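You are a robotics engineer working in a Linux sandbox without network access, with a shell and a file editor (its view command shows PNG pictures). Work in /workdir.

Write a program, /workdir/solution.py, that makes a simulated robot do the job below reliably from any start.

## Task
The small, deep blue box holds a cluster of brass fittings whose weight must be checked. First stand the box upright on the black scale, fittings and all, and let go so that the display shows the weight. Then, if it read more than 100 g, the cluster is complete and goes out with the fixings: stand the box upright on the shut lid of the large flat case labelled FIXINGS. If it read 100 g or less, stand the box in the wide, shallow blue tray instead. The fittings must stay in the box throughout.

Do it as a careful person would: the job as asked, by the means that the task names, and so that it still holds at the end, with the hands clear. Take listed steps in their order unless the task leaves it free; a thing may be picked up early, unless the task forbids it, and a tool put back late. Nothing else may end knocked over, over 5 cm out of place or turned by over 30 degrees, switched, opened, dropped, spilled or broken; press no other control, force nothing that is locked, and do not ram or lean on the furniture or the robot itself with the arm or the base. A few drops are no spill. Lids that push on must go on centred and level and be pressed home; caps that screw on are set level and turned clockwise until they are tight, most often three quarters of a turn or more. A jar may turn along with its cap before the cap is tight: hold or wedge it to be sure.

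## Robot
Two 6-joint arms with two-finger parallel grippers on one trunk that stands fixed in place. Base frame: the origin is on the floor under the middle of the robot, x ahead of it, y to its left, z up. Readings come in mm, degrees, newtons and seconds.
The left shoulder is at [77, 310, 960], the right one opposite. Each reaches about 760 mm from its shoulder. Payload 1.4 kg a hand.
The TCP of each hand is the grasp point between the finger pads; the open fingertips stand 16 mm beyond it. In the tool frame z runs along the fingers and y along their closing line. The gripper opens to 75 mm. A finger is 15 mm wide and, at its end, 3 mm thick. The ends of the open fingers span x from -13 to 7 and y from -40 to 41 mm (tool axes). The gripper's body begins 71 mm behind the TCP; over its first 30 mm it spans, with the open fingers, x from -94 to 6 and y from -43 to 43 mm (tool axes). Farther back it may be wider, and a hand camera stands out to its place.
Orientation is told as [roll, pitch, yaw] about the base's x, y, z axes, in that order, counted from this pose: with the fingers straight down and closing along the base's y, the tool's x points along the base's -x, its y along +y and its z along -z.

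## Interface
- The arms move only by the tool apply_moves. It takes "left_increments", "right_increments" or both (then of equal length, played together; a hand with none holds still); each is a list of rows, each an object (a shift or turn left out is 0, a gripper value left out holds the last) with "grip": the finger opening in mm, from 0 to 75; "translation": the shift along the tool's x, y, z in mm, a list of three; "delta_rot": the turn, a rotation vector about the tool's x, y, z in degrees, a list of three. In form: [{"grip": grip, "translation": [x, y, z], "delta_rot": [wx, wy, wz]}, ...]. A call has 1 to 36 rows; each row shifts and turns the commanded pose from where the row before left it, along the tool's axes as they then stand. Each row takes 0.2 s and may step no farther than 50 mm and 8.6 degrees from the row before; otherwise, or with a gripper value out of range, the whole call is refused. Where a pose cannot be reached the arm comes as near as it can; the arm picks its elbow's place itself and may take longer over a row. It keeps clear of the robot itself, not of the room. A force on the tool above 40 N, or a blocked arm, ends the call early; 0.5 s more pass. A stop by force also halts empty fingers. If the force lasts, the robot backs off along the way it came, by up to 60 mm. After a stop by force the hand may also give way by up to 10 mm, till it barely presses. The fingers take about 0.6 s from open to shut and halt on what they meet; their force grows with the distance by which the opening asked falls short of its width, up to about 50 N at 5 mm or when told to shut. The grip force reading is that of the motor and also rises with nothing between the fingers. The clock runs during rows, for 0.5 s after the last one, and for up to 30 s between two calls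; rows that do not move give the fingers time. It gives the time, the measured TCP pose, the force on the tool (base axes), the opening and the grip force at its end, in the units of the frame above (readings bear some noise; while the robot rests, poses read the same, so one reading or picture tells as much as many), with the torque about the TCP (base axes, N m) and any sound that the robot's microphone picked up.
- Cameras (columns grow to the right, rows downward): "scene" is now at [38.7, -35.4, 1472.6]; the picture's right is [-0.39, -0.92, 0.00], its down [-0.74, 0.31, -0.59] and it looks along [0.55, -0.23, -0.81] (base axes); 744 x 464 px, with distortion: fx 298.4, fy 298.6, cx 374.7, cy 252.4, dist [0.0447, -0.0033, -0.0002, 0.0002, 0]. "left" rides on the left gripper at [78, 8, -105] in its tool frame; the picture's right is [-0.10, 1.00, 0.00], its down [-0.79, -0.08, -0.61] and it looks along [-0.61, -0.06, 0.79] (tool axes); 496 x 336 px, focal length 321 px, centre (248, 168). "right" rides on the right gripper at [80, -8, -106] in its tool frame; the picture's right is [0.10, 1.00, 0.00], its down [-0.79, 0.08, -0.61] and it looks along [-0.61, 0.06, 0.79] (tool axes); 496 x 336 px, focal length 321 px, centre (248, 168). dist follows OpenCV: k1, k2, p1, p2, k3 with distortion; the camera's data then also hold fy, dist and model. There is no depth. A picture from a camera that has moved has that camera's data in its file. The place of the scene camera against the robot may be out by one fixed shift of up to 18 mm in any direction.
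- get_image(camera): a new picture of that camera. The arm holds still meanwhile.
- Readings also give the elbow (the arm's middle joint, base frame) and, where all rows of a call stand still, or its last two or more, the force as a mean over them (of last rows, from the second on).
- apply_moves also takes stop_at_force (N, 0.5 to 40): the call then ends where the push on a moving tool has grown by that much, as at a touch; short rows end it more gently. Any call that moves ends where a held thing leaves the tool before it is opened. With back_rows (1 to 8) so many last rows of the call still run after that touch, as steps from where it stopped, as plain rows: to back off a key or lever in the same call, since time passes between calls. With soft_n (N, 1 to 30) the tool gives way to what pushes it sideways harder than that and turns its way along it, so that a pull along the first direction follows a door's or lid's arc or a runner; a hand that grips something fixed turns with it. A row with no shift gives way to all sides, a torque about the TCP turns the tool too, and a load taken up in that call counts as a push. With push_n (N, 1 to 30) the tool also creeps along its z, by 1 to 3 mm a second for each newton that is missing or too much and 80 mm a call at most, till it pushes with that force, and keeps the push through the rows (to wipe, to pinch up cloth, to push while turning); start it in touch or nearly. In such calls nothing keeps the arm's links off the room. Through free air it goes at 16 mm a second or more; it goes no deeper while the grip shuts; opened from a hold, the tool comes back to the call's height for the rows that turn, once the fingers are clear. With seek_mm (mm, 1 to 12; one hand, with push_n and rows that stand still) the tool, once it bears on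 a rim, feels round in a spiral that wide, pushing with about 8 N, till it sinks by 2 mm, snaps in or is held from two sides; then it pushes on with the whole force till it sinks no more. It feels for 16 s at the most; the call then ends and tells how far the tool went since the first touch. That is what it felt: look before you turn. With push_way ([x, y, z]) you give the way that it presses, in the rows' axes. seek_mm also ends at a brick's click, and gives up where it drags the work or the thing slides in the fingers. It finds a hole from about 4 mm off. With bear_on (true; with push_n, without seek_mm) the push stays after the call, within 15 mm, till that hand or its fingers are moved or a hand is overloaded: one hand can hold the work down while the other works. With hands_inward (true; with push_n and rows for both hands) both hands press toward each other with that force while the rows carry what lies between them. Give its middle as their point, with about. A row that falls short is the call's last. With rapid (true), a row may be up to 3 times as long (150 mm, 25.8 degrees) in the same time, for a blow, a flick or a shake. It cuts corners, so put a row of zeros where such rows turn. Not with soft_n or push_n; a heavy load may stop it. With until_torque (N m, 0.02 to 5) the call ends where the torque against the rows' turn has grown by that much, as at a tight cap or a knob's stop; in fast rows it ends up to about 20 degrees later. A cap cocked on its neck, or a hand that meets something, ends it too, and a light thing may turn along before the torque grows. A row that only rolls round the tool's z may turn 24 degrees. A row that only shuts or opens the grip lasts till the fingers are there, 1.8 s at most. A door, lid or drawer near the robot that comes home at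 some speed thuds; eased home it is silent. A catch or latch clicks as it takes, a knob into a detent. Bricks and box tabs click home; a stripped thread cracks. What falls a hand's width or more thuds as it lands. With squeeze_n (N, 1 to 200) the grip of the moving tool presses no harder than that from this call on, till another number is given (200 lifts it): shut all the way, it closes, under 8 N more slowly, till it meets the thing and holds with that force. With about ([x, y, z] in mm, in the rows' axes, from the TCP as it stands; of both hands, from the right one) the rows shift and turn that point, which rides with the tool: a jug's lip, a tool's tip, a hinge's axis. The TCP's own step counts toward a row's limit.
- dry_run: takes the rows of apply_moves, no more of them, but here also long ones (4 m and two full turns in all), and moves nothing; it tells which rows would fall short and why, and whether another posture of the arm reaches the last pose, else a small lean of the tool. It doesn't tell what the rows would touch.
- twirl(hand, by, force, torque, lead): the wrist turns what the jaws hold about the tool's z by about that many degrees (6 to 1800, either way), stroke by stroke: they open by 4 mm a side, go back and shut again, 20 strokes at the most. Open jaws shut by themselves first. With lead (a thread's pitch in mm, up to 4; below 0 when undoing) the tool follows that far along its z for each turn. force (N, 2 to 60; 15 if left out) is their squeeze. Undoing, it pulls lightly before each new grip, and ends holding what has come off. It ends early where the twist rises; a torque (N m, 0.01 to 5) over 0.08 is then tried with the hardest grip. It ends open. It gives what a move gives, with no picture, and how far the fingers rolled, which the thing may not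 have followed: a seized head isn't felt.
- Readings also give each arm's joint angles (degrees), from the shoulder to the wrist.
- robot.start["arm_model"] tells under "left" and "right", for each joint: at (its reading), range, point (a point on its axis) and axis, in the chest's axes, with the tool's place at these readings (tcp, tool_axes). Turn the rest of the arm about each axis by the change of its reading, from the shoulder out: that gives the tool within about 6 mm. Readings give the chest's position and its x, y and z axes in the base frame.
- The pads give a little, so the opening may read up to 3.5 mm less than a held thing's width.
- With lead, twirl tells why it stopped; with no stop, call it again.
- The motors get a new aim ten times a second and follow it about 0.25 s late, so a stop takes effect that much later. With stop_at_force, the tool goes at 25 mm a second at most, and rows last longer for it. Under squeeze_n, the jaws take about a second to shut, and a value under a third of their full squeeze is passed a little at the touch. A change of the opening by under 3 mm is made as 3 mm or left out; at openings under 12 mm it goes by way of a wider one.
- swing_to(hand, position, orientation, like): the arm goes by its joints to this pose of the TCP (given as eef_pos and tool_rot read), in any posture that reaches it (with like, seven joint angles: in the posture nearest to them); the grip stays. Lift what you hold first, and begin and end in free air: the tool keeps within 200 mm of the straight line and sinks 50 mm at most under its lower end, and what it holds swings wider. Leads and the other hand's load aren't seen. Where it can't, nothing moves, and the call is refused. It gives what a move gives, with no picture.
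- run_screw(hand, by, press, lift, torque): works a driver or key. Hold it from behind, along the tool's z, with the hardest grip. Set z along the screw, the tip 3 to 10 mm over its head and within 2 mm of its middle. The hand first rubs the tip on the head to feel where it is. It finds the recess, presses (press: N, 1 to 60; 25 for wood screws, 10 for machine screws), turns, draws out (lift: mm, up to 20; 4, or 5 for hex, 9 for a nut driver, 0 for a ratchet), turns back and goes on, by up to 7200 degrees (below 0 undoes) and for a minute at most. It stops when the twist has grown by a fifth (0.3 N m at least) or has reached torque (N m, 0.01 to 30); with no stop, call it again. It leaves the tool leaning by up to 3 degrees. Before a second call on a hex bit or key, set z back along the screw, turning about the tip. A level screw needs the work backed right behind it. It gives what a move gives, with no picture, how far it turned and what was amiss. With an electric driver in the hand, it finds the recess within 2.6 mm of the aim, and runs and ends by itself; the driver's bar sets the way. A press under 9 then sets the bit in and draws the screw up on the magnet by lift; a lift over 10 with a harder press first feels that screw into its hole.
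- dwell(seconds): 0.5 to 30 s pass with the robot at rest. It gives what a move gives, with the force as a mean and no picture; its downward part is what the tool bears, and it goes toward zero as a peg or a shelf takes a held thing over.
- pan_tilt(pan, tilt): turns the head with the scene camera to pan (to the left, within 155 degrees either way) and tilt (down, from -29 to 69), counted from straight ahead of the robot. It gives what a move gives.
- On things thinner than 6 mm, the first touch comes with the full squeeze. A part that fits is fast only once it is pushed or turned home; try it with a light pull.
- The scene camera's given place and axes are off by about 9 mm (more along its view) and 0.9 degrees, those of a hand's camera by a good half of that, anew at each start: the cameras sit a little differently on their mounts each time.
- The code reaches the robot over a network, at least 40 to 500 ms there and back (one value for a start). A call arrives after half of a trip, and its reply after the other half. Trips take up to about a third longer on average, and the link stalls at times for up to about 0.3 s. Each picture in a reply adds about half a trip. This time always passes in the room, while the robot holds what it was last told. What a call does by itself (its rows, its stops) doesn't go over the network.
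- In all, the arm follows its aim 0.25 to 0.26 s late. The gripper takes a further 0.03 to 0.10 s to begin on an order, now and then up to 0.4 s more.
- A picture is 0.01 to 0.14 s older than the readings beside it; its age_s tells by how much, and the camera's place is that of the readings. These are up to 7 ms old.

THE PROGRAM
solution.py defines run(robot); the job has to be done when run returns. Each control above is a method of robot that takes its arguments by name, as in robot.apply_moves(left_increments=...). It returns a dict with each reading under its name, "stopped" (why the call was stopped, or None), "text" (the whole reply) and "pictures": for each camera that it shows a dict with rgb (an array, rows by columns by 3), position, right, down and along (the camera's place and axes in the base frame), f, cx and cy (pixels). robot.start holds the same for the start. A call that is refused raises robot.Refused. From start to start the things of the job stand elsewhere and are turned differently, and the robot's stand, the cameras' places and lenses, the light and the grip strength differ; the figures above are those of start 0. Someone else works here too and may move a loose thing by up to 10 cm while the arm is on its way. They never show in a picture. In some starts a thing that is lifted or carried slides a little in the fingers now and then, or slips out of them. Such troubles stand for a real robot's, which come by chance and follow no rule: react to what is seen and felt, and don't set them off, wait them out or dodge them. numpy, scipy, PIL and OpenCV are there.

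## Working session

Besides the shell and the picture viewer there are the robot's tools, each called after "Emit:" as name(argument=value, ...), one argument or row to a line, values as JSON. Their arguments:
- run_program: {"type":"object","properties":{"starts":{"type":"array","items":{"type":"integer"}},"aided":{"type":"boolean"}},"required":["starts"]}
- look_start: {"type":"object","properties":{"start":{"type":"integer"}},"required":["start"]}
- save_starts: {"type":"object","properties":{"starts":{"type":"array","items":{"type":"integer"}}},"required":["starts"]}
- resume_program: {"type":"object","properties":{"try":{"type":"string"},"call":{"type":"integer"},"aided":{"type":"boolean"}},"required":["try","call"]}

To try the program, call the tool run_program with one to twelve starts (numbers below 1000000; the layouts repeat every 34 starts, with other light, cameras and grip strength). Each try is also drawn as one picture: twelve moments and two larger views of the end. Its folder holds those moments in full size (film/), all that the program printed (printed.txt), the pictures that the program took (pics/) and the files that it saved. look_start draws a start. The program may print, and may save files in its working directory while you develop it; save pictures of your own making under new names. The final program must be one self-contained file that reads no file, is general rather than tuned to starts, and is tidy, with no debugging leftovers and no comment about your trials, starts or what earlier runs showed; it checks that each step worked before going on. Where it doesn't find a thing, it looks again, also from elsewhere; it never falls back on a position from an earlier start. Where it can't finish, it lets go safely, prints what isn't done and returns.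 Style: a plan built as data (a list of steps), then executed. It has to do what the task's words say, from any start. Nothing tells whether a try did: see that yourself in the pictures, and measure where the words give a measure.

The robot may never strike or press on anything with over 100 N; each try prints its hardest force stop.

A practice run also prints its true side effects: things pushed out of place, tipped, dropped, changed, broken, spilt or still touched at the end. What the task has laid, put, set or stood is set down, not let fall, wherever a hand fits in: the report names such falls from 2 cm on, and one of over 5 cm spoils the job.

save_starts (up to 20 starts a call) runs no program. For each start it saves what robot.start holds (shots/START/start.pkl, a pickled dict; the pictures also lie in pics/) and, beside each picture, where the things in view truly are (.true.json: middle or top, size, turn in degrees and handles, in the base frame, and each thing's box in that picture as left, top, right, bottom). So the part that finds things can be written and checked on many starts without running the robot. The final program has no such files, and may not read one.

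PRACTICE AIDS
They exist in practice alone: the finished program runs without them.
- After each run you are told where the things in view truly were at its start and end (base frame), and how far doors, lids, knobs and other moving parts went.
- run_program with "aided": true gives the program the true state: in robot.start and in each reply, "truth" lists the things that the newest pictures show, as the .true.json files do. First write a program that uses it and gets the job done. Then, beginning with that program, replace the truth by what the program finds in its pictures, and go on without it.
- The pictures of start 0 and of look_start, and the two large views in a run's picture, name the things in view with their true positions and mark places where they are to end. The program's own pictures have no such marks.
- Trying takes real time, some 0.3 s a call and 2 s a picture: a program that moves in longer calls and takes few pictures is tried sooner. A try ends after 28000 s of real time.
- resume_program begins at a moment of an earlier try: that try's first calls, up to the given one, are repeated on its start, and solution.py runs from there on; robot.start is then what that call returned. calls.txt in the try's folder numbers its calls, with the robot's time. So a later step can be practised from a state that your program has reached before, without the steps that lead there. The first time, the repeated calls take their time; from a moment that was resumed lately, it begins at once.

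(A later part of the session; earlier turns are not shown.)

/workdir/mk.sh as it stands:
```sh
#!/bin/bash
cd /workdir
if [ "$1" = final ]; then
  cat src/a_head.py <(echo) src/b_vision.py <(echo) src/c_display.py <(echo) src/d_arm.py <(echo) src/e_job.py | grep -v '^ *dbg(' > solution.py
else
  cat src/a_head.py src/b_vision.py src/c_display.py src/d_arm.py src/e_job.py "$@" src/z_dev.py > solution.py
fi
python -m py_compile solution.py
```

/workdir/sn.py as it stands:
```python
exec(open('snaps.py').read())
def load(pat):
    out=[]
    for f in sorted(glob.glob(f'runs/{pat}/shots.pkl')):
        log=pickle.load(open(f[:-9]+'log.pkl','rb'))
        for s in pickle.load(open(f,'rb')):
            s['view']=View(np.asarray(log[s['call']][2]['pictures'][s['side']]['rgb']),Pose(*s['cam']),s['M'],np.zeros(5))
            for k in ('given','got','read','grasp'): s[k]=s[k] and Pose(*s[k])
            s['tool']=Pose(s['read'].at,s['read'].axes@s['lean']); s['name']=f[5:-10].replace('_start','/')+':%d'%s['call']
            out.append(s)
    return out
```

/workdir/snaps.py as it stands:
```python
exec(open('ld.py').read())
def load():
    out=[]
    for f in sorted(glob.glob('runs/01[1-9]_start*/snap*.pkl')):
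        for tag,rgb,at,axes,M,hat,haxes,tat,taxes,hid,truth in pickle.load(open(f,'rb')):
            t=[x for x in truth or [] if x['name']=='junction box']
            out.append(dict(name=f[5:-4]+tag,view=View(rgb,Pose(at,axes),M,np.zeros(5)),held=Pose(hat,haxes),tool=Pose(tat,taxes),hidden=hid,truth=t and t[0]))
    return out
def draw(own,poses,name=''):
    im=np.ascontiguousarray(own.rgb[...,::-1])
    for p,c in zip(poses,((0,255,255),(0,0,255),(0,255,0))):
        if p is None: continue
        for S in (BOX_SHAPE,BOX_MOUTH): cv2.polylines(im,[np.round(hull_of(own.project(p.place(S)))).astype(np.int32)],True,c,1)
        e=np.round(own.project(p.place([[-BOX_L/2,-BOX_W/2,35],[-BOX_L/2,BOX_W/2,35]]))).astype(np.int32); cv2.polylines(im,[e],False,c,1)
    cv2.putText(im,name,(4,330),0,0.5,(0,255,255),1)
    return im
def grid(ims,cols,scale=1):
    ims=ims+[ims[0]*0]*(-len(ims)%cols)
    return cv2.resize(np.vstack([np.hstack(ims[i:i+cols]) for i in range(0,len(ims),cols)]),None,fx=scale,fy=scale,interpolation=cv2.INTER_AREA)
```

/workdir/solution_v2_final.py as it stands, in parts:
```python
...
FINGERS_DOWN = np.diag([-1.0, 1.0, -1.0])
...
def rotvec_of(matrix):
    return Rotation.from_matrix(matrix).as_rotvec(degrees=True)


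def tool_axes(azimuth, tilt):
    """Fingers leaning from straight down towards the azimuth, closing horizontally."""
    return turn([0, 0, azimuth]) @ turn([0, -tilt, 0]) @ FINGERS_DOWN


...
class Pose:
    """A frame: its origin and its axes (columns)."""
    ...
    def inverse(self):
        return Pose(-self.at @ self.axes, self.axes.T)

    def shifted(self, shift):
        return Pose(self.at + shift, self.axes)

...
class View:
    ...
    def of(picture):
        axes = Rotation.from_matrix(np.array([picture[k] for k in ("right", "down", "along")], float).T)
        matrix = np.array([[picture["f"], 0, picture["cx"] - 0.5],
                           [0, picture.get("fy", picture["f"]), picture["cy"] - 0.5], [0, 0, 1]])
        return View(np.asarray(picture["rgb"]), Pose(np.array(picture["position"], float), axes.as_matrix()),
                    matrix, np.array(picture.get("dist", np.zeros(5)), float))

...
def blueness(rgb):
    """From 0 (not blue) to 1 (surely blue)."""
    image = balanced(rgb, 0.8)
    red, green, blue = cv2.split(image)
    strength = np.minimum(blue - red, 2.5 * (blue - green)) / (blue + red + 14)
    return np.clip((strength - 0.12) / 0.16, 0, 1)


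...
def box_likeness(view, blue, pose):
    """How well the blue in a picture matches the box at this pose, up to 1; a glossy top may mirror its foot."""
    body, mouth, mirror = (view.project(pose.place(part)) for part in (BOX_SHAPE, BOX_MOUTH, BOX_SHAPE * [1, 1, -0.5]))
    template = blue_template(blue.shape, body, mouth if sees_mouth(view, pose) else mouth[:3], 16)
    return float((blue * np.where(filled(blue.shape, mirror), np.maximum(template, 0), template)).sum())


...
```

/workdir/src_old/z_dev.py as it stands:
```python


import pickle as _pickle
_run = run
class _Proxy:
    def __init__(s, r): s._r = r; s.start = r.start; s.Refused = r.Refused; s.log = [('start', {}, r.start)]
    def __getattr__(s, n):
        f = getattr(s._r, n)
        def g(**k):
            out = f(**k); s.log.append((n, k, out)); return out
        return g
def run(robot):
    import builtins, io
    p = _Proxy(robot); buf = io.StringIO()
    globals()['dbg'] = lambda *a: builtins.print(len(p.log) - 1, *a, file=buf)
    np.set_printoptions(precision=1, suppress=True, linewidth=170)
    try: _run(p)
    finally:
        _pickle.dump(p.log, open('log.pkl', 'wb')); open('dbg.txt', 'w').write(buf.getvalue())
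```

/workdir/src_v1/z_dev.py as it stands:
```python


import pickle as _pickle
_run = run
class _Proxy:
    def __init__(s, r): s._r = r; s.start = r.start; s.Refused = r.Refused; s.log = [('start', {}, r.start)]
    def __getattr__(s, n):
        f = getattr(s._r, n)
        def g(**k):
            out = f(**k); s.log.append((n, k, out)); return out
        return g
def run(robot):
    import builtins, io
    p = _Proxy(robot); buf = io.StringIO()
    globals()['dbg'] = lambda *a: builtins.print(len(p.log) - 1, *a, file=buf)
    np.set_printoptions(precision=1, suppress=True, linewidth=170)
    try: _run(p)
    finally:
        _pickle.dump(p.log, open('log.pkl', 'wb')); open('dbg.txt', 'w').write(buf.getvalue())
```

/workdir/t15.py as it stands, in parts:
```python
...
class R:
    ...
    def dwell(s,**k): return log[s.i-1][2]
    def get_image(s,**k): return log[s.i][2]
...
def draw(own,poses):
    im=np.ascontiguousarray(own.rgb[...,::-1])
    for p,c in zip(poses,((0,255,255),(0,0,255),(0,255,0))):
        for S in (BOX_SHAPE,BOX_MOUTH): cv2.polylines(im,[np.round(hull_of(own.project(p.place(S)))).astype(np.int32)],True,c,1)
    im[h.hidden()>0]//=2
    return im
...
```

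Emit:
run_program(
  starts=[100,101,102,103,104,105,106,107,108,109,110,111],
)

```text
start 100: the program ran to its end; ended at 210 s after 153 calls; force stops 0; side effects: none; picture: runs/016_start100/film.png
truly, at the start (base frame, mm): junction box middle [516.0, 135.0, 770.0], turned 135.0 degrees; mixing scale middle [668.0, 218.0, 744.0], turned -125.0 degrees; organizer lid middle [575.0, -261.0, 799.0], turned to -0.0 degrees (shut 0.0, open 110.0); abrasive disc middle [308.0, -103.0, 766.0], turned 135.0 degrees; organizer latch middle [403.0, -191.0, 794.0], turned to -0.0 degrees (shut 0.0, open 70.0); abrasive disc carton middle [290.0, -127.0, 750.0], turned -135.0 degrees; masking tape roll middle [400.0, -11.0, 759.0], turned 135.0 degrees; brass tee middle [527.0, 121.0, 746.0], turned 135.0 degrees; mixing scale tare button middle [566.0, 222.0, 754.0], slid to -0.0 (shut 0.0, open 2.0); wire nut middle [442.0, -286.0, 751.0], turned -177.0 degrees; corner bracket middle [499.0, -230.0, 759.0], turned 149.0 degrees; corner bracket middle [541.0, -187.0, 759.0], turned 164.0 degrees; driver bit middle [597.0, -130.0, 742.0], turned 135.0 degrees; screw organizer middle [574.0, -263.0, 766.0], turned -135.0 degrees; driver bit middle [640.0, -88.0, 742.0], turned 135.0 degrees; wire nut middle [555.0, -400.0, 751.0], turned 140.0 degrees
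truly, at the end (base frame, mm): junction box middle [563.0, -241.0, 845.0], turned -173.0 degrees; mixing scale middle [668.0, 218.0, 744.0], turned -125.0 degrees; organizer lid middle [575.0, -261.0, 799.0], turned to -0.0 degrees (shut 0.0, open 110.0); wire nut middle [442.0, -286.0, 751.0], turned -177.0 degrees
truly, parts that move: organizer lid turns from 0 (shut) to 110 (open) degrees: -0 at the start, -0 to -0 on the way, -0 at the end; organizer latch turns from 0 (shut) to 70 (open) degrees: -0 at the start, -0 to -0 on the way, -0 at the end; mixing scale tare button slides from 0 (shut) to 2 (open) mm: -0 at the start, -0 to -0 on the way, -0 at the end
The scale reads 130 g.
Setback: the left arm falls just short.
Setback: the left arm falls just short.
Setback: the left arm falls just short.
Done.

start 101: the program ran to its end; ended at 312 s after 191 calls; force stops 0; side effects: none; picture: runs/016_start101/film.png
truly, at the start (base frame, mm): junction box middle [516.0, 135.0, 770.0], turned 135.0 degrees; mixing scale middle [705.0, 196.0, 744.0], turned -42.0 degrees; organizer lid middle [575.0, -261.0, 799.0], turned to -0.0 degrees (shut 0.0, open 110.0); abrasive disc middle [308.0, -103.0, 766.0], turned 135.0 degrees; organizer latch middle [403.0, -191.0, 794.0], turned to -0.0 degrees (shut 0.0, open 70.0); abrasive disc carton middle [290.0, -127.0, 750.0], turned -135.0 degrees; masking tape roll middle [400.0, -11.0, 759.0], turned 135.0 degrees; wire nut middle [442.0, -286.0, 751.0], turned -177.0 degrees; corner bracket middle [499.0, -230.0, 759.0], turned 149.0 degrees; corner bracket middle [541.0, -187.0, 759.0], turned 164.0 degrees; driver bit middle [597.0, -130.0, 742.0], turned 135.0 degrees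; screw organizer middle [574.0, -263.0, 766.0], turned -135.0 degrees; driver bit middle [640.0, -88.0, 742.0], turned 135.0 degrees; brass tee middle [527.0, 121.0, 746.0], turned 135.0 degrees; brass elbow middle [495.0, 152.0, 746.0], turned 135.0 degrees; wire nut middle [555.0, -400.0, 751.0], turned 140.0 degrees
truly, at the end (base frame, mm): junction box middle [542.0, -234.0, 845.0], turned 133.0 degrees; mixing scale middle [705.0, 196.0, 744.0], turned -42.0 degrees; organizer lid middle [575.0, -261.0, 799.0], turned to -0.0 degrees (shut 0.0, open 110.0); wire nut middle [442.0, -286.0, 751.0], turned -177.0 degrees; wire nut middle [555.0, -400.0, 751.0], turned 140.0 degrees
truly, parts that move: organizer lid turns from 0 (shut) to 110 (open) degrees: -0 at the start, -0 to -0 on the way, -0 at the end; organizer latch turns from 0 (shut) to 70 (open) degrees: -0 at the start, -0 to -0 on the way, -0 at the end; mixing scale tare button slides from 0 (shut) to 2 (open) mm: -0 at the start, -0 to -0 on the way, -0 at the end
Setback: the left arm was stopped: stopped in row 5 (left hand): the held thing left the tool; the commanded pose is now the measured one.
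Setback: the left arm was stopped: stopped in row 5 (left hand): the held thing left the tool; the commanded pose is now the measured one.
Setback: the left arm was stopped: stopped in row 5 (left hand): the held thing left the tool; the commanded pose is now the measured one.
Setback: the box has slipped out of the fingers.
Setback: the left arm was stopped: stopped in row 1 (left hand): the held thing left the tool; the commanded pose is now the measured one.
Setback: the left arm was stopped: stopped in row 5 (left hand): the held thing left the tool; the commanded pose is now the measured one.
The scale reads 130 g.
Done.

start 102: the program ran to its end; ended at 132 s after 87 calls; force stops 0; side effects: none; picture: runs/016_start102/film.png
truly, at the start (base frame, mm): junction box middle [480.0, 99.0, 770.0], turned 135.0 degrees; mixing scale middle [669.0, 151.0, 744.0], turned 120.0 degrees; organizer lid middle [539.0, -297.0, 799.0], turned to -0.0 degrees (shut 0.0, open 110.0); abrasive disc middle [272.0, -138.0, 766.0], turned 135.0 degrees; organizer latch middle [368.0, -227.0, 794.0], turned to -0.0 degrees (shut 0.0, open 70.0); masking tape roll middle [364.0, -46.0, 759.0], turned 135.0 degrees; abrasive disc carton middle [255.0, -163.0, 750.0], turned -135.0 degrees; corner bracket middle [463.0, -265.0, 759.0], turned 149.0 degrees; wire nut middle [407.0, -322.0, 751.0], turned -177.0 degrees; driver bit middle [562.0, -166.0, 742.0], turned 135.0 degrees; brass tee middle [492.0, 86.0, 746.0], turned 135.0 degrees; brass elbow middle [460.0, 117.0, 746.0], turned 135.0 degrees; screw organizer middle [539.0, -298.0, 766.0], turned -135.0 degrees; driver bit middle [604.0, -123.0, 742.0], turned 135.0 degrees; wire nut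 middle [520.0, -435.0, 751.0], turned 140.0 degrees; corner bracket middle [576.0, -378.0, 759.0], turned 142.0 degrees
truly, at the end (base frame, mm): junction box middle [508.0, -266.0, 845.0], turned 130.0 degrees; mixing scale middle [669.0, 151.0, 744.0], turned 120.0 degrees; organizer lid middle [539.0, -297.0, 799.0], turned to -0.0 degrees (shut 0.0, open 110.0); wire nut middle [407.0, -322.0, 751.0], turned -177.0 degrees; wire nut middle [520.0, -435.0, 751.0], turned 140.0 degrees; organizer latch middle [368.0, -227.0, 794.0], turned to -0.0 degrees (shut 0.0, open 70.0)
truly, parts that move: organizer lid turns from 0 (shut) to 110 (open) degrees: -0 at the start, -0 to -0 on the way, -0 at the end; organizer latch turns from 0 (shut) to 70 (open) degrees: -0 at the start, -0 to -0 on the way, -0 at the end; mixing scale tare button slides from 0 (shut) to 2 (open) mm: -0 at the start, -0 to -0 on the way, -0 at the end
The scale reads 130 g.
Done.

start 103: the program ran to its end; ended at 152 s after 88 calls; force stops 0; side effects: none; picture: runs/016_start103/film.png
truly, at the start (base frame, mm): junction box middle [480.0, 170.0, 770.0], turned 135.0 degrees; mixing scale middle [602.0, 291.0, 744.0], turned 70.0 degrees; organizer lid middle [539.0, -226.0, 799.0], turned to -0.0 degrees (shut 0.0, open 110.0); abrasive disc middle [272.0, -67.0, 766.0], turned 135.0 degrees; organizer latch middle [368.0, -156.0, 794.0], turned to -0.0 degrees (shut 0.0, open 70.0); abrasive disc carton middle [255.0, -92.0, 750.0], turned -135.0 degrees; masking tape roll middle [364.0, 25.0, 759.0], turned 135.0 degrees; wire nut middle [407.0, -251.0, 751.0], turned -177.0 degrees; corner bracket middle [463.0, -194.0, 759.0], turned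 149.0 degrees; corner bracket middle [506.0, -152.0, 759.0], turned 164.0 degrees; driver bit middle [562.0, -95.0, 742.0], turned 135.0 degrees; screw organizer middle [539.0, -228.0, 766.0], turned -135.0 degrees; brass tee middle [492.0, 157.0, 746.0], turned 135.0 degrees; driver bit middle [604.0, -53.0, 742.0], turned 135.0 degrees
truly, at the end (base frame, mm): junction box middle [525.0, -215.0, 845.0], turned 132.0 degrees; mixing scale middle [602.0, 291.0, 744.0], turned 70.0 degrees; organizer lid middle [539.0, -226.0, 799.0], turned to -0.0 degrees (shut 0.0, open 110.0); wire nut middle [477.0, -407.0, 751.0], turned -179.0 degrees
truly, parts that move: organizer lid turns from 0 (shut) to 110 (open) degrees: -0 at the start, -0 to -0 on the way, -0 at the end; organizer latch turns from 0 (shut) to 70 (open) degrees: -0 at the start, -0 to -0 on the way, -0 at the end; mixing scale tare button slides from 0 (shut) to 2 (open) mm: -0 at the start, -0 to -0 on the way, -0 at the end
The scale reads 130 g.
Done.

start 104: the program ran to its end; ended at 135 s after 90 calls; force stops 0; side effects: none; picture: runs/016_start104/film.png
truly, at the start (base frame, mm): junction box middle [480.0, 99.0, 770.0], turned 135.0 degrees; mixing scale middle [702.0, 152.0, 744.0], turned -132.0 degrees; organizer lid middle [539.0, -297.0, 799.0], turned to -0.0 degrees (shut 0.0, open 110.0); organizer latch middle [368.0, -227.0, 794.0], turned to -0.0 degrees (shut 0.0, open 70.0); abrasive disc middle [272.0, -138.0, 766.0], turned 135.0 degrees; abrasive disc carton middle [255.0, -163.0, 750.0], turned -135.0 degrees; masking tape roll middle [364.0, -46.0, 759.0], turned 135.0 degrees; wire nut middle [407.0, -322.0, 751.0], turned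 -177.0 degrees; corner bracket middle [463.0, -265.0, 759.0], turned 149.0 degrees; corner bracket middle [506.0, -223.0, 759.0], turned 164.0 degrees; driver bit middle [562.0, -166.0, 742.0], turned 135.0 degrees; screw organizer middle [539.0, -298.0, 766.0], turned -135.0 degrees; driver bit middle [604.0, -123.0, 742.0], turned 135.0 degrees; brass tee middle [492.0, 86.0, 746.0], turned 135.0 degrees; brass elbow middle [460.0, 117.0, 746.0], turned 135.0 degrees; wire nut middle [520.0, -435.0, 751.0], turned 140.0 degrees
truly, at the end (base frame, mm): junction box middle [527.0, -261.0, 845.0], turned 128.0 degrees; mixing scale middle [702.0, 152.0, 744.0], turned -132.0 degrees; organizer lid middle [539.0, -297.0, 799.0], turned to -0.0 degrees (shut 0.0, open 110.0); wire nut middle [407.0, -322.0, 751.0], turned -177.0 degrees; wire nut middle [520.0, -435.0, 751.0], turned 140.0 degrees; organizer latch middle [368.0, -227.0, 794.0], turned to -0.0 degrees (shut 0.0, open 70.0)
truly, parts that move: organizer lid turns from 0 (shut) to 110 (open) degrees: -0 at the start, -0 to -0 on the way, -0 at the end; organizer latch turns from 0 (shut) to 70 (open) degrees: -0 at the start, -0 to -0 on the way, -0 at the end; mixing scale tare button slides from 0 (shut) to 2 (open) mm: -0 at the start, -0 to -0 on the way, -0 at the end
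The scale reads 130 g.
Done.

start 105: the program ran to its end; ended at 230 s after 154 calls; force stops 4, the hardest at 40 N; side effects: none; picture: runs/016_start105/film.png
truly, at the start (base frame, mm): junction box middle [516.0, 135.0, 770.0], turned 135.0 degrees; mixing scale middle [665.0, 224.0, 744.0], turned -149.0 degrees; organizer lid middle [575.0, -261.0, 799.0], turned to -0.0 degrees (shut 0.0, open 110.0); abrasive disc middle [308.0, -103.0, 766.0], turned 135.0 degrees; organizer latch middle [403.0, -191.0, 794.0], turned to -0.0 degrees (shut 0.0, open 70.0); abrasive disc carton middle [290.0, -127.0, 750.0], turned -135.0 degrees; masking tape roll middle [400.0, -11.0, 759.0], turned 135.0 degrees; wire nut middle [442.0, -286.0, 751.0], turned -177.0 degrees; corner bracket middle [499.0, -230.0, 759.0], turned 149.0 degrees; corner bracket middle [541.0, -187.0, 759.0], turned 164.0 degrees; brass tee middle [527.0, 121.0, 746.0], turned 135.0 degrees; screw organizer middle [574.0, -263.0, 766.0], turned -135.0 degrees; driver bit middle [640.0, -88.0, 742.0], turned 135.0 degrees; mixing scale tare button middle [574.0, 269.0, 754.0], slid to -0.0 (shut 0.0, open 2.0); wire nut middle [555.0, -400.0, 751.0], turned 140.0 degrees; corner bracket middle [612.0, -343.0, 759.0], turned 142.0 degrees
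truly, at the end (base frame, mm): junction box middle [543.0, -256.0, 845.0], turned 129.0 degrees; mixing scale middle [665.0, 224.0, 744.0], turned -149.0 degrees; organizer lid middle [564.0, -290.0, 799.0], turned to -0.0 degrees (shut 0.0, open 110.0); wire nut middle [432.0, -317.0, 751.0], turned -175.0 degrees; organizer latch middle [391.0, -224.0, 794.0], turned to -0.0 degrees (shut 0.0, open 70.0)
truly, parts that move: organizer lid turns from 0 (shut) to 110 (open) degrees: -0 at the start, -0 to -0 on the way, -0 at the end; organizer latch turns from 0 (shut) to 70 (open) degrees: -0 at the start, -0 to -0 on the way, -0 at the end; mixing scale tare button slides from 0 (shut) to 2 (open) mm: -0 at the start, -0 to -0 on the way, -0 at the end
The scale reads 130 g.
Setback: the left arm was stopped: stopped in row 6 (left hand): the held thing left the tool; the commanded pose is now the measured one.
Setback: the lid is out of reach.
Setback: the left arm was stopped: stopped in row 3 (left hand): the force on the tool passed its limit at 40 N (the readings are from after the stop); the commanded pose is now the measured one.
Setback: the left arm was stopped: stopped in row 3 (left hand): the force on the tool passed its limit at 40 N (the readings are from after the stop); the commanded pose is now the measured one.
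Setback: the left arm was stopped: stopped in row 2 (left hand): the force on the tool passed its limit at 40 N (the readings are from after the stop); the commanded pose is now the measured one.
Setback: the left arm was stopped: stopped in row 3 (left hand): the force on the tool passed its limit at 40 N (the readings are from after the stop); the commanded pose is now the measured one.
Done.

start 106: the program ran to its end; ended at 119 s after 86 calls; force stops 0; side effects: none; picture: runs/016_start106/film.png
truly, at the start (base frame, mm): junction box middle [551.0, 170.0, 770.0], turned 135.0 degrees; mixing scale middle [703.0, 246.0, 744.0], turned -131.0 degrees; organizer lid middle [610.0, -226.0, 799.0], turned to -0.0 degrees (shut 0.0, open 110.0); abrasive disc middle [343.0, -67.0, 766.0], turned 135.0 degrees; abrasive disc carton middle [325.0, -92.0, 750.0], turned -135.0 degrees; organizer latch middle [439.0, -156.0, 794.0], turned to -0.0 degrees (shut 0.0, open 70.0); masking tape roll middle [435.0, 25.0, 759.0], turned 135.0 degrees; brass tee middle [562.0, 157.0, 746.0], turned 135.0 degrees; mixing scale tare button middle [602.0, 262.0, 754.0], slid to -0.0 (shut 0.0, open 2.0); wire nut middle [477.0, -251.0, 751.0], turned -177.0 degrees; corner bracket middle [534.0, -194.0, 759.0], turned 149.0 degrees; corner bracket middle [576.0, -152.0, 759.0], turned 164.0 degrees; screw organizer middle [609.0, -228.0, 766.0], turned -135.0 degrees
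truly, at the end (base frame, mm): junction box middle [581.0, -175.0, 845.0], turned 137.0 degrees; mixing scale middle [703.0, 246.0, 744.0], turned -131.0 degrees; organizer lid middle [610.0, -226.0, 799.0], turned to -0.0 degrees (shut 0.0, open 110.0)
truly, parts that move: organizer lid turns from 0 (shut) to 110 (open) degrees: -0 at the start, -0 to -0 on the way, -0 at the end; organizer latch turns from 0 (shut) to 70 (open) degrees: -0 at the start, -0 to -0 on the way, -0 at the end; mixing scale tare button slides from 0 (shut) to 2 (open) mm: -0 at the start, -0 to -0 on the way, -0 at the end
The scale reads 130 g.
Done.

start 107: the program ran to its end; ended at 158 s after 120 calls; force stops 0; side effects: none; picture: runs/016_start107/film.png
truly, at the start (base frame, mm): junction box middle [551.0, 99.0, 770.0], turned 135.0 degrees; mixing scale middle [676.0, 197.0, 744.0], turned 38.0 degrees; organizer lid middle [610.0, -297.0, 799.0], turned to -0.0 degrees (shut 0.0, open 110.0); abrasive disc middle [343.0, -138.0, 766.0], turned 135.0 degrees; abrasive disc carton middle [325.0, -163.0, 750.0], turned -135.0 degrees; organizer latch middle [439.0, -227.0, 794.0], turned to -0.0 degrees (shut 0.0, open 70.0); masking tape roll middle [435.0, -46.0, 759.0], turned 135.0 degrees; wire nut middle [477.0, -322.0, 751.0], turned -177.0 degrees; corner bracket middle [576.0, -223.0, 759.0], turned 164.0 degrees; brass tee middle [562.0, 86.0, 746.0], turned 135.0 degrees; screw organizer middle [609.0, -298.0, 766.0], turned -135.0 degrees
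truly, at the end (base frame, mm): junction box middle [610.0, -270.0, 845.0], turned -178.0 degrees; mixing scale middle [676.0, 197.0, 744.0], turned 38.0 degrees; organizer lid middle [610.0, -297.0, 799.0], turned to -0.0 degrees (shut 0.0, open 110.0)
truly, parts that move: organizer lid turns from 0 (shut) to 110 (open) degrees: -0 at the start, -0 to -0 on the way, -0 at the end; organizer latch turns from 0 (shut) to 70 (open) degrees: -0 at the start, -0 to -0 on the way, -0 at the end; mixing scale tare button slides from 0 (shut) to 2 (open) mm: -0 at the start, -0 to -0 on the way, -0 at the end
The scale reads 130 g.
Done.

start 108: the program ran to its end; ended at 213 s after 143 calls; force stops 0; side effects: none; picture: runs/016_start108/film.png
truly, at the start (base frame, mm): junction box middle [516.0, 135.0, 770.0], turned 135.0 degrees; mixing scale middle [682.0, 233.0, 744.0], turned 43.0 degrees; organizer lid middle [575.0, -261.0, 799.0], turned to -0.0 degrees (shut 0.0, open 110.0); abrasive disc middle [308.0, -103.0, 766.0], turned 135.0 degrees; abrasive disc carton middle [290.0, -127.0, 750.0], turned -135.0 degrees; organizer latch middle [403.0, -191.0, 794.0], turned to -0.0 degrees (shut 0.0, open 70.0); masking tape roll middle [400.0, -11.0, 759.0], turned 135.0 degrees; wire nut middle [442.0, -286.0, 751.0], turned -177.0 degrees; corner bracket middle [499.0, -230.0, 759.0], turned 149.0 degrees; corner bracket middle [541.0, -187.0, 759.0], turned 164.0 degrees
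truly, at the end (base frame, mm): junction box middle [547.0, -228.0, 845.0], turned 132.0 degrees; mixing scale middle [682.0, 233.0, 744.0], turned 43.0 degrees; organizer lid middle [575.0, -261.0, 799.0], turned to -0.0 degrees (shut 0.0, open 110.0); wire nut middle [442.0, -286.0, 751.0], turned -177.0 degrees
truly, parts that move: organizer lid turns from 0 (shut) to 110 (open) degrees: -0 at the start, -0 to -0 on the way, -0 at the end; organizer latch turns from 0 (shut) to 70 (open) degrees: -0 at the start, -0 to -0 on the way, -0 at the end; mixing scale tare button slides from 0 (shut) to 2 (open) mm: -0 at the start, -0 to -0 on the way, -0 at the end
Setback: the box has slid too far in the fingers.
The scale reads 130 g.
Setback: the left arm was stopped: stopped in row 4 (left hand): the held thing left the tool; the commanded pose is now the measured one.
Done.

start 109: the program ran to its end; ended at 115 s after 86 calls; force stops 0; side effects: none; picture: runs/016_start109/film.png
truly, at the start (base frame, mm): junction box middle [516.0, 135.0, 770.0], turned 135.0 degrees; mixing scale middle [684.0, 202.0, 744.0], turned 36.0 degrees; organizer lid middle [575.0, -261.0, 799.0], turned to -0.0 degrees (shut 0.0, open 110.0); abrasive disc middle [308.0, -103.0, 766.0], turned 135.0 degrees; abrasive disc carton middle [290.0, -127.0, 750.0], turned -135.0 degrees; organizer latch middle [403.0, -191.0, 794.0], turned to -0.0 degrees (shut 0.0, open 70.0); masking tape roll middle [400.0, -11.0, 759.0], turned 135.0 degrees; brass elbow middle [495.0, 152.0, 746.0], turned 135.0 degrees; brass tee middle [527.0, 121.0, 746.0], turned 135.0 degrees; wire nut middle [442.0, -286.0, 751.0], turned -177.0 degrees; corner bracket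 middle [541.0, -187.0, 759.0], turned 164.0 degrees; driver bit middle [597.0, -130.0, 742.0], turned 135.0 degrees; screw organizer middle [574.0, -263.0, 766.0], turned -135.0 degrees
truly, at the end (base frame, mm): junction box middle [567.0, -235.0, 845.0], turned 133.0 degrees; mixing scale middle [684.0, 202.0, 744.0], turned 36.0 degrees; organizer lid middle [575.0, -261.0, 799.0], turned to -0.0 degrees (shut 0.0, open 110.0); wire nut middle [442.0, -286.0, 751.0], turned -177.0 degrees
truly, parts that move: organizer lid turns from 0 (shut) to 110 (open) degrees: -0 at the start, -0 to -0 on the way, -0 at the end; organizer latch turns from 0 (shut) to 70 (open) degrees: -0 at the start, -0 to -0 on the way, -0 at the end; mixing scale tare button slides from 0 (shut) to 2 (open) mm: -0 at the start, -0 to -0 on the way, -0 at the end
The scale reads 130 g.
Done.

start 110: the program ran to its end; ended at 147 s after 85 calls; force stops 0; side effects: none; picture: runs/016_start110/film.png
truly, at the start (base frame, mm): junction box middle [516.0, 135.0, 770.0], turned 135.0 degrees; mixing scale middle [655.0, 252.0, 744.0], turned 132.0 degrees; organizer lid middle [575.0, -261.0, 799.0], turned to -0.0 degrees (shut 0.0, open 110.0); abrasive disc middle [308.0, -103.0, 766.0], turned 135.0 degrees; abrasive disc carton middle [290.0, -127.0, 750.0], turned -135.0 degrees; organizer latch middle [403.0, -191.0, 794.0], turned to -0.0 degrees (shut 0.0, open 70.0); masking tape roll middle [400.0, -11.0, 759.0], turned 135.0 degrees; brass tee middle [527.0, 121.0, 746.0], turned 135.0 degrees; wire nut middle [442.0, -286.0, 751.0], turned -177.0 degrees; corner bracket middle [499.0, -230.0, 759.0], turned 149.0 degrees; corner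 bracket middle [541.0, -187.0, 759.0], turned 164.0 degrees; screw organizer middle [574.0, -263.0, 766.0], turned -135.0 degrees
truly, at the end (base frame, mm): junction box middle [572.0, -230.0, 845.0], turned 132.0 degrees; mixing scale middle [655.0, 252.0, 744.0], turned 132.0 degrees; organizer lid middle [575.0, -261.0, 799.0], turned to -0.0 degrees (shut 0.0, open 110.0); wire nut middle [442.0, -286.0, 751.0], turned -177.0 degrees
truly, parts that move: organizer lid turns from 0 (shut) to 110 (open) degrees: -0 at the start, -0 to -0 on the way, -0 at the end; organizer latch turns from 0 (shut) to 70 (open) degrees: -0 at the start, -0 to -0 on the way, -0 at the end; mixing scale tare button slides from 0 (shut) to 2 (open) mm: -0 at the start, -0 to -0 on the way, -0 at the end
The scale reads 130 g.
Done.

start 111: the program ran to its end; ended at 195 s after 136 calls; force stops 0; side effects: none; picture: runs/016_start111/film.png
truly, at the start (base frame, mm): junction box middle [551.0, 99.0, 770.0], turned 135.0 degrees; mixing scale middle [687.0, 196.0, 744.0], turned -51.0 degrees; organizer lid middle [610.0, -297.0, 799.0], turned to -0.0 degrees (shut 0.0, open 110.0); abrasive disc middle [343.0, -138.0, 766.0], turned 135.0 degrees; abrasive disc carton middle [325.0, -163.0, 750.0], turned -135.0 degrees; organizer latch middle [439.0, -227.0, 794.0], turned to -0.0 degrees (shut 0.0, open 70.0); masking tape roll middle [435.0, -46.0, 759.0], turned 135.0 degrees; wire nut middle [477.0, -322.0, 751.0], turned -177.0 degrees; corner bracket middle [534.0, -265.0, 759.0], turned 149.0 degrees; brass tee middle [562.0, 86.0, 746.0], turned 135.0 degrees; corner bracket middle [576.0, -223.0, 759.0], turned 164.0 degrees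; screw organizer middle [609.0, -298.0, 766.0], turned -135.0 degrees; mixing scale tare button middle [655.0, 99.0, 754.0], slid to -0.0 (shut 0.0, open 2.0)
truly, at the end (base frame, mm): junction box middle [600.0, -278.0, 845.0], turned -176.0 degrees; mixing scale middle [687.0, 196.0, 744.0], turned -51.0 degrees; organizer lid middle [610.0, -297.0, 799.0], turned to -0.0 degrees (shut 0.0, open 110.0); wire nut middle [477.0, -322.0, 751.0], turned -177.0 degrees
truly, parts that move: organizer lid turns from 0 (shut) to 110 (open) degrees: -0 at the start, -0 to -0 on the way, -0 at the end; organizer latch turns from 0 (shut) to 70 (open) degrees: -0 at the start, -0 to -0 on the way, -0 at the end; mixing scale tare button slides from 0 (shut) to 2 (open) mm: -0 at the start, -0 to -0 on the way, -0 at the end
The scale reads 130 g.
Done.
```

View /workdir/runs/016_start105/film.png

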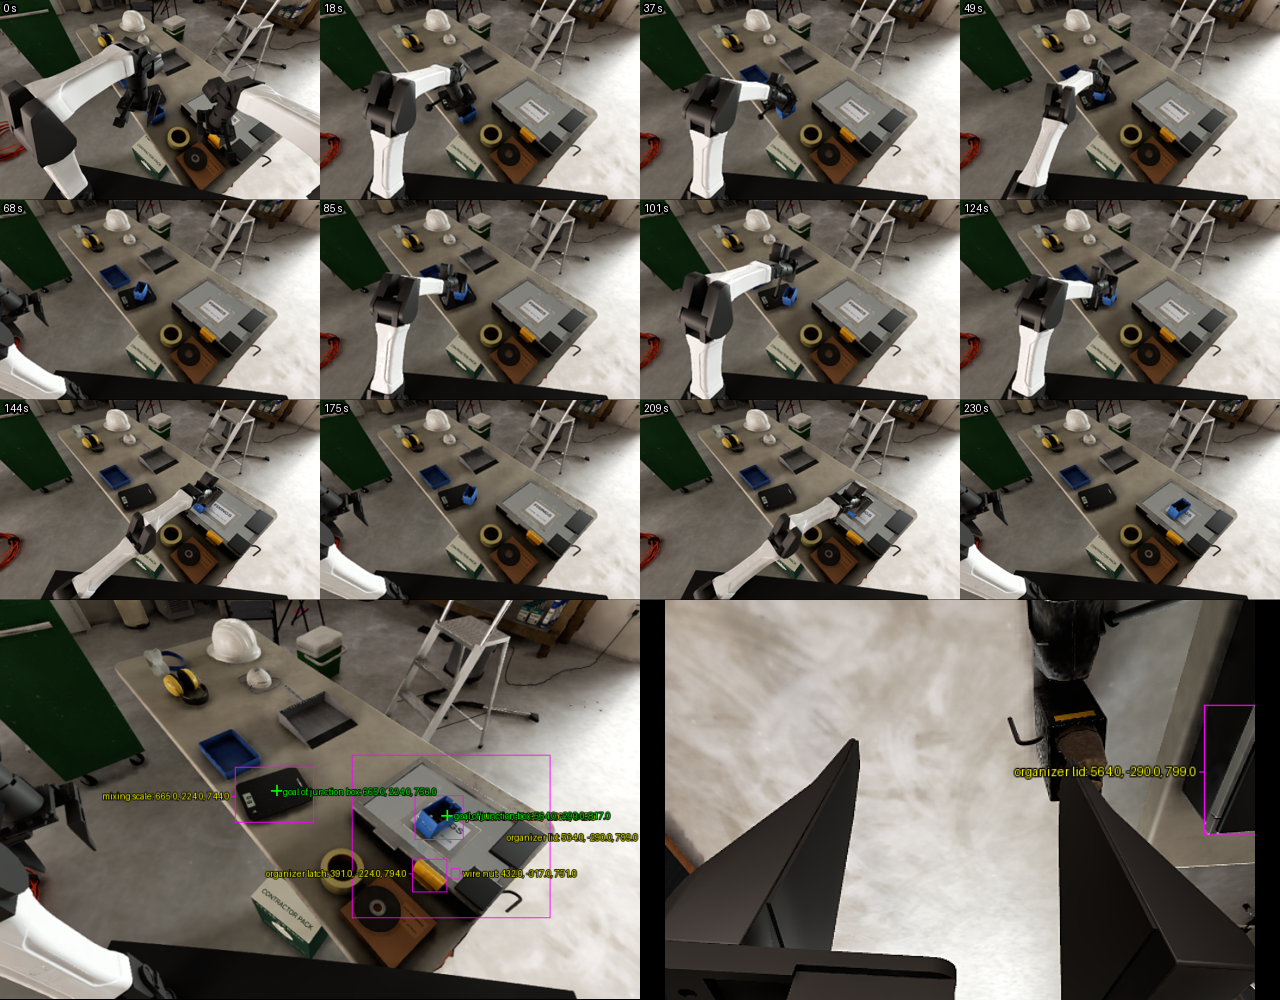

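```bash
cd /workdir && sed -n 60,125p runs/016_start105/calls.txt | cut -c1-150 | awk 'NR%1==0' | head -70; ls runs/016_start105/pics | head -80 | tr '\n' ' '
```

```text
60 86.2 s apply_moves
61 87.3 s apply_moves
62 89.4 s apply_moves
63 90.3 s apply_moves
64 91.5 s dwell
65 91.7 s get_image
66 93.7 s apply_moves
67 95.0 s apply_moves
68 96.2 s dwell
69 96.4 s get_image
70 99.2 s apply_moves
71 101.3 s apply_moves
72 102.9 s apply_moves
73 108.0 s apply_moves
74 109.2 s pan_tilt
75 109.4 s get_image
76 116.9 s apply_moves
77 118.1 s dwell
78 118.3 s get_image
79 121.2 s apply_moves
80 122.4 s dwell
81 122.6 s get_image
82 123.9 s apply_moves
83 125.0 s apply_moves
84 126.9 s apply_moves
85 128.2 s dwell
86 128.3 s get_image
87 130.3 s apply_moves
88 131.7 s apply_moves
89 132.8 s apply_moves
90 134.0 s dwell
91 134.2 s get_image
92 136.1 s apply_moves
93 137.3 s dwell
94 137.5 s get_image
95 141.6 s apply_moves
96 142.8 s dwell
97 143.0 s get_image
98 143.6 s get_image
99 145.6 s apply_moves
100 146.8 s apply_moves
101 148.0 s apply_moves
102 149.5 s apply_moves
103 150.8 s apply_moves
104 152.0 s dwell
105 152.4 s get_image
106 156.5 s apply_moves
107 157.6 s apply_moves
108 158.8 s dwell
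109 159.0 s get_image
110 162.3 s apply_moves
111 163.2 s apply_moves
112 164.1 s apply_moves
113 165.0 s apply_moves
114 165.9 s apply_moves
115 166.8 s apply_moves
116 168.1 s apply_moves
117 170.2 s apply_moves
118 175.0 s apply_moves
119 176.2 s pan_tilt
120 176.4 s get_image
121 183.5 s apply_moves
122 184.7 s dwell
123 184.9 s get_image
124 187.9 s apply_moves
125 189.1 s dwell
000_left.json 000_left.png 000_right.json 000_right.png 000_scene.json 000_scene.png 005_right.json 005_right.png 007_left.json 007_left.png 009_scene.json 009_scene.png 013_left.json 013_left.png 014_scene.json 014_scene.png 017_left.json 017_left.png 024_left.json 024_left.png 029_left.json 029_left.png 034_left.json 034_left.png 038_left.json 038_left.png 039_scene.json 039_scene.png 054_left.json 054_left.png 057_left.json 057_left.png 061_scene.json 061_scene.png 063_scene.json 063_scene.png 067_left.json 067_left.png 071_left.json 071_left.png 078_left.json 078_left.png 083_left.json 083_left.png 091_scene.json 091_scene.png 095_left.json 095_left.png 098_left.json 098_left.png 104_left.json 104_left.png 110_left.json 110_left.png 113_left.json 113_left.png 117_left.json 117_left.png 118_scene.json 118_scene.png 126_left.json 126_left.png 130_left.json 130_left.png 143_scene.json 143_scene.png 146_left.json 146_left.png 150_left.json 150_left.png 155_left.json 155_left.png 160_left.json 160_left.png 163_left.json 163_left.png 166_left.json 166_left.png 167_scene.json 167_scene.png 
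```

```bash
cd /workdir && ./mk.sh && cat > v/sh.py <<'E'
import cv2,numpy as np
d='runs/016_start105/pics/'
a=[cv2.imread(d+f)[120:360,280:620] for f in ('091_scene.png','118_scene.png','143_scene.png')]
b=[cv2.resize(cv2.imread(d+f),(340,240)) for f in ('113_left.png','117_left.png','130_left.png')]
cv2.imwrite('v/s1.png',np.vstack([np.hstack(a),np.hstack(b)]))
E
python v/sh.py
```

```text
(no output)
```

View /workdir/v/s1.png

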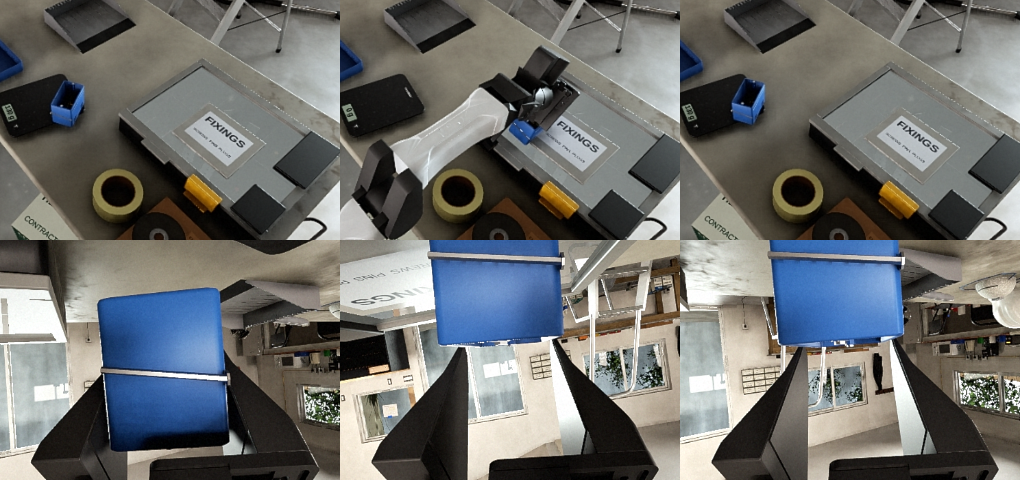

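Emit:
run_program(
  starts=[105,101,100],
  aided=true,
)

```text
start 105: the program ran to its end; ended at 164 s after 115 calls; force stops 0; side effects: none; picture: runs/017_start105/film.png
truly, at the start (base frame, mm): junction box middle [516.0, 135.0, 770.0], turned 135.0 degrees; mixing scale middle [665.0, 224.0, 744.0], turned -149.0 degrees; organizer lid middle [575.0, -261.0, 799.0], turned to -0.0 degrees (shut 0.0, open 110.0); abrasive disc middle [308.0, -103.0, 766.0], turned 135.0 degrees; organizer latch middle [403.0, -191.0, 794.0], turned to -0.0 degrees (shut 0.0, open 70.0); abrasive disc carton middle [290.0, -127.0, 750.0], turned -135.0 degrees; masking tape roll middle [400.0, -11.0, 759.0], turned 135.0 degrees; wire nut middle [442.0, -286.0, 751.0], turned -177.0 degrees; corner bracket middle [499.0, -230.0, 759.0], turned 149.0 degrees; corner bracket middle [541.0, -187.0, 759.0], turned 164.0 degrees; brass tee middle [527.0, 121.0, 746.0], turned 135.0 degrees; screw organizer middle [574.0, -263.0, 766.0], turned -135.0 degrees; driver bit middle [640.0, -88.0, 742.0], turned 135.0 degrees; mixing scale tare button middle [574.0, 269.0, 754.0], slid to -0.0 (shut 0.0, open 2.0); wire nut middle [555.0, -400.0, 751.0], turned 140.0 degrees; corner bracket middle [612.0, -343.0, 759.0], turned 142.0 degrees
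truly, at the end (base frame, mm): junction box middle [560.0, -229.0, 845.0], turned 132.0 degrees; mixing scale middle [665.0, 224.0, 744.0], turned -149.0 degrees; organizer lid middle [575.0, -261.0, 799.0], turned to -0.0 degrees (shut 0.0, open 110.0); wire nut middle [442.0, -286.0, 751.0], turned -177.0 degrees
truly, parts that move: organizer lid turns from 0 (shut) to 110 (open) degrees: -0 at the start, -0 to -0 on the way, -0 at the end; organizer latch turns from 0 (shut) to 70 (open) degrees: -0 at the start, -0 to -0 on the way, -0 at the end; mixing scale tare button slides from 0 (shut) to 2 (open) mm: -0 at the start, -0 to -0 on the way, -0 at the end
Setback: the box has slid too far in the fingers.
The scale reads 130 g.
Done.

start 101: the program ran to its end; ended at 173 s after 109 calls; force stops 0; side effects: none; picture: runs/017_start101/film.png
truly, at the start (base frame, mm): junction box middle [516.0, 135.0, 770.0], turned 135.0 degrees; mixing scale middle [705.0, 196.0, 744.0], turned -42.0 degrees; organizer lid middle [575.0, -261.0, 799.0], turned to -0.0 degrees (shut 0.0, open 110.0); abrasive disc middle [308.0, -103.0, 766.0], turned 135.0 degrees; organizer latch middle [403.0, -191.0, 794.0], turned to -0.0 degrees (shut 0.0, open 70.0); abrasive disc carton middle [290.0, -127.0, 750.0], turned -135.0 degrees; masking tape roll middle [400.0, -11.0, 759.0], turned 135.0 degrees; wire nut middle [442.0, -286.0, 751.0], turned -177.0 degrees; corner bracket middle [499.0, -230.0, 759.0], turned 149.0 degrees; corner bracket middle [541.0, -187.0, 759.0], turned 164.0 degrees; driver bit middle [597.0, -130.0, 742.0], turned 135.0 degrees; screw organizer middle [574.0, -263.0, 766.0], turned -135.0 degrees;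 driver bit middle [640.0, -88.0, 742.0], turned 135.0 degrees; brass tee middle [527.0, 121.0, 746.0], turned 135.0 degrees; brass elbow middle [495.0, 152.0, 746.0], turned 135.0 degrees; wire nut middle [555.0, -400.0, 751.0], turned 140.0 degrees
truly, at the end (base frame, mm): junction box middle [539.0, -234.0, 845.0], turned 132.0 degrees; mixing scale middle [705.0, 196.0, 744.0], turned -42.0 degrees; organizer lid middle [575.0, -261.0, 799.0], turned to -0.0 degrees (shut 0.0, open 110.0); wire nut middle [442.0, -286.0, 751.0], turned -177.0 degrees; wire nut middle [555.0, -400.0, 751.0], turned 140.0 degrees
truly, parts that move: organizer lid turns from 0 (shut) to 110 (open) degrees: -0 at the start, -0 to -0 on the way, -0 at the end; organizer latch turns from 0 (shut) to 70 (open) degrees: -0 at the start, -0 to -0 on the way, -0 at the end; mixing scale tare button slides from 0 (shut) to 2 (open) mm: -0 at the start, -0 to -0 on the way, -0 at the end
The scale reads 130 g.
Setback: the left arm was stopped: stopped in row 4 (left hand): the held thing left the tool; the commanded pose is now the measured one.
Done.

start 100: the program ran to its end; ended at 275 s after 182 calls; force stops 0; side effects: none; picture: runs/017_start100/film.png
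truly, at the start (base frame, mm): junction box middle [516.0, 135.0, 770.0], turned 135.0 degrees; mixing scale middle [668.0, 218.0, 744.0], turned -125.0 degrees; organizer lid middle [575.0, -261.0, 799.0], turned to -0.0 degrees (shut 0.0, open 110.0); abrasive disc middle [308.0, -103.0, 766.0], turned 135.0 degrees; organizer latch middle [403.0, -191.0, 794.0], turned to -0.0 degrees (shut 0.0, open 70.0); abrasive disc carton middle [290.0, -127.0, 750.0], turned -135.0 degrees; masking tape roll middle [400.0, -11.0, 759.0], turned 135.0 degrees; brass tee middle [527.0, 121.0, 746.0], turned 135.0 degrees; mixing scale tare button middle [566.0, 222.0, 754.0], slid to -0.0 (shut 0.0, open 2.0); wire nut middle [442.0, -286.0, 751.0], turned -177.0 degrees; corner bracket middle [499.0, -230.0, 759.0], turned 149.0 degrees; corner bracket middle [541.0, -187.0, 759.0], turned 164.0 degrees; driver bit middle [597.0, -130.0, 742.0], turned 135.0 degrees; screw organizer middle [574.0, -263.0, 766.0], turned -135.0 degrees; driver bit middle [640.0, -88.0, 742.0], turned 135.0 degrees; wire nut middle [555.0, -400.0, 751.0], turned 140.0 degrees
truly, at the end (base frame, mm): junction box middle [566.0, -242.0, 845.0], turned -175.0 degrees; mixing scale middle [668.0, 218.0, 744.0], turned -125.0 degrees; organizer lid middle [575.0, -261.0, 799.0], turned to -0.0 degrees (shut 0.0, open 110.0); wire nut middle [442.0, -286.0, 751.0], turned -177.0 degrees
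truly, parts that move: organizer lid turns from 0 (shut) to 110 (open) degrees: -0 at the start, -0 to -0 on the way, -0 at the end; organizer latch turns from 0 (shut) to 70 (open) degrees: -0 at the start, -0 to -0 on the way, -0 at the end; mixing scale tare button slides from 0 (shut) to 2 (open) mm: -0 at the start, -0 to -0 on the way, -0 at the end
The scale reads 130 g.
Setback: the left arm falls just short.
Setback: the left arm falls just short.
Setback: the left arm falls just short.
Setback: the left arm falls just short.
Setback: the left arm falls just short.
Setback: the left arm falls just short.
Setback: the left arm falls just short.
Setback: the left arm falls just short.
Done.
```

```bash
cd /workdir && cat > t33.py <<'E'
exec(open('sn.py').read())
S=[s for s in load('017_start105') if s['kind']=='slide']
s=S[-2]; print(s['name'],s['grasp'].at,rotvec_of(s['grasp'].axes@FINGERS_DOWN.T))
ims=[]
held=None
for n in (110,113,117,126,130):
    v=replace(s['view'],rgb=cv2.imread(f'runs/016_start105/pics/{n}_left.png')[...,::-1].copy()); blue=blueness(v.rgb)
    if held is None:
        best=max((box_likeness(v,blue,Pose(np.array([-b,0,h]),tool_axes(0,t)).inverse()),t,b,h) for t in (55,60,63) for b in (0,6,12,18) for h in range(30,56,3)); print(best)
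        _,t,b,h=best; held=Pose(np.array([-b,0,h]),tool_axes(0,t)).inverse()
    down=-held.axes[:,2]; sl=np.arange(0,80,2); sc=np.array([box_likeness(v,blue,held.shifted(g*down)) for g in sl])
    print(n,sl[sc.argmax()],sc.max(),json.load(open(f'runs/016_start105/pics/{n}_left.json'))['position'])
    ims.append(draw(v,[held,held.shifted(sl[sc.argmax()]*down)],str(n)))
cv2.imwrite('v/s1.png',grid(ims[1:4],3,0.8))
E
python t33.py; grep "grasp\|offset\|see box" runs/017_start100/dbg.txt | sed -n 4,22p | cut -c1-130
```

```text
017/105:100 [-12.   0.  32.] [  0. -60.   0.]
(0.8571556210517883, 60, 12, 36)
110 0 0.8571556210517883 [499.5, 168.7, 821.4]
113 0 0.8658062219619751 [481.0, 135.8, 880.4]
117 48 0.8333869576454163 [468.9, -101.9, 891.1]
126 48 0.8317776918411255 [459.7, -81.8, 924.1]
130 48 0.8368853330612183 [501.1, 173.4, 924.0]
12 STEP choose_grasp
12 grasp (0, 18) left 36 0 32 48
12 grasp (0, 18) left 43 0 32 43
15 see box [516.8 139.6 727.1] -43.5 share 0.96 lean [-2.  -1.5 -1.7]
55 grasp (0, -30) left 63 12 53 95
58 see box [683.3 200.7 747.4] -10.1 share 0.99 lean [-1.9 -2.5 -1.7]
58 offset [ 9.1 15.8 -0. ] True tilt 25
58 STEP choose_grasp
61 grasp (0, -30) left 63 12 53 95
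64 see box [684.1 200.6 747.4] -10.0 share 0.96 lean [-1.7 -2.4 -1.8]
64 offset [ 9.7 15.7 -0. ] True tilt 25
64 STEP choose_grasp
67 grasp (0, -30) left 63 12 53 95
70 see box [684.1 200.5 748.2] -10.3 share 0.99 lean [-2.  -2.6 -1.6]
70 offset [ 9.7 15.7 -0. ] True tilt 25
70 STEP choose_grasp
73 grasp (0, -30) left 63 12 53 95
76 see box [684.3 200.5 747.5] -10.1 share 0.97 lean [-1.9 -2.5 -1.7]
76 offset [ 9.9 15.7 -0. ] True tilt 25
```

View /workdir/v/s1.png

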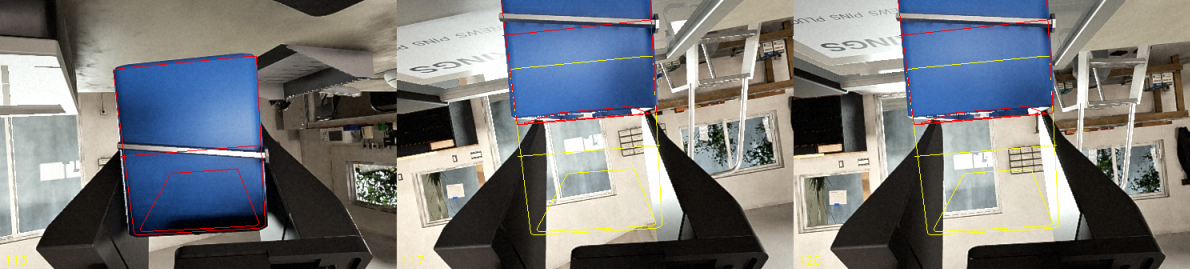

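```bash
cd /workdir && cat > solution.py <<'E'
def show(r):
    print([r.get(k) for k in ('left_eef_pos','left_tool_rot','left_contact_force','left_joint angles','left_grip_width','stopped')])
    print([(t['name'],t['centre'],t.get('yaw'),t.get('tilt'),t.get('now')) for t in r.get('truth',[]) if t['name'] in ('junction box','organizer lid','screw organizer')])
def run(robot):
    show(robot.start)
    show(robot.dwell(seconds=0.5))
    robot.get_image(camera='scene')
E
head -5 runs/016_start105/calls.txt
```

```text
1 4.0 s apply_moves
2 7.2 s apply_moves
3 8.4 s dwell
4 8.6 s get_image
5 9.9 s dwell
```

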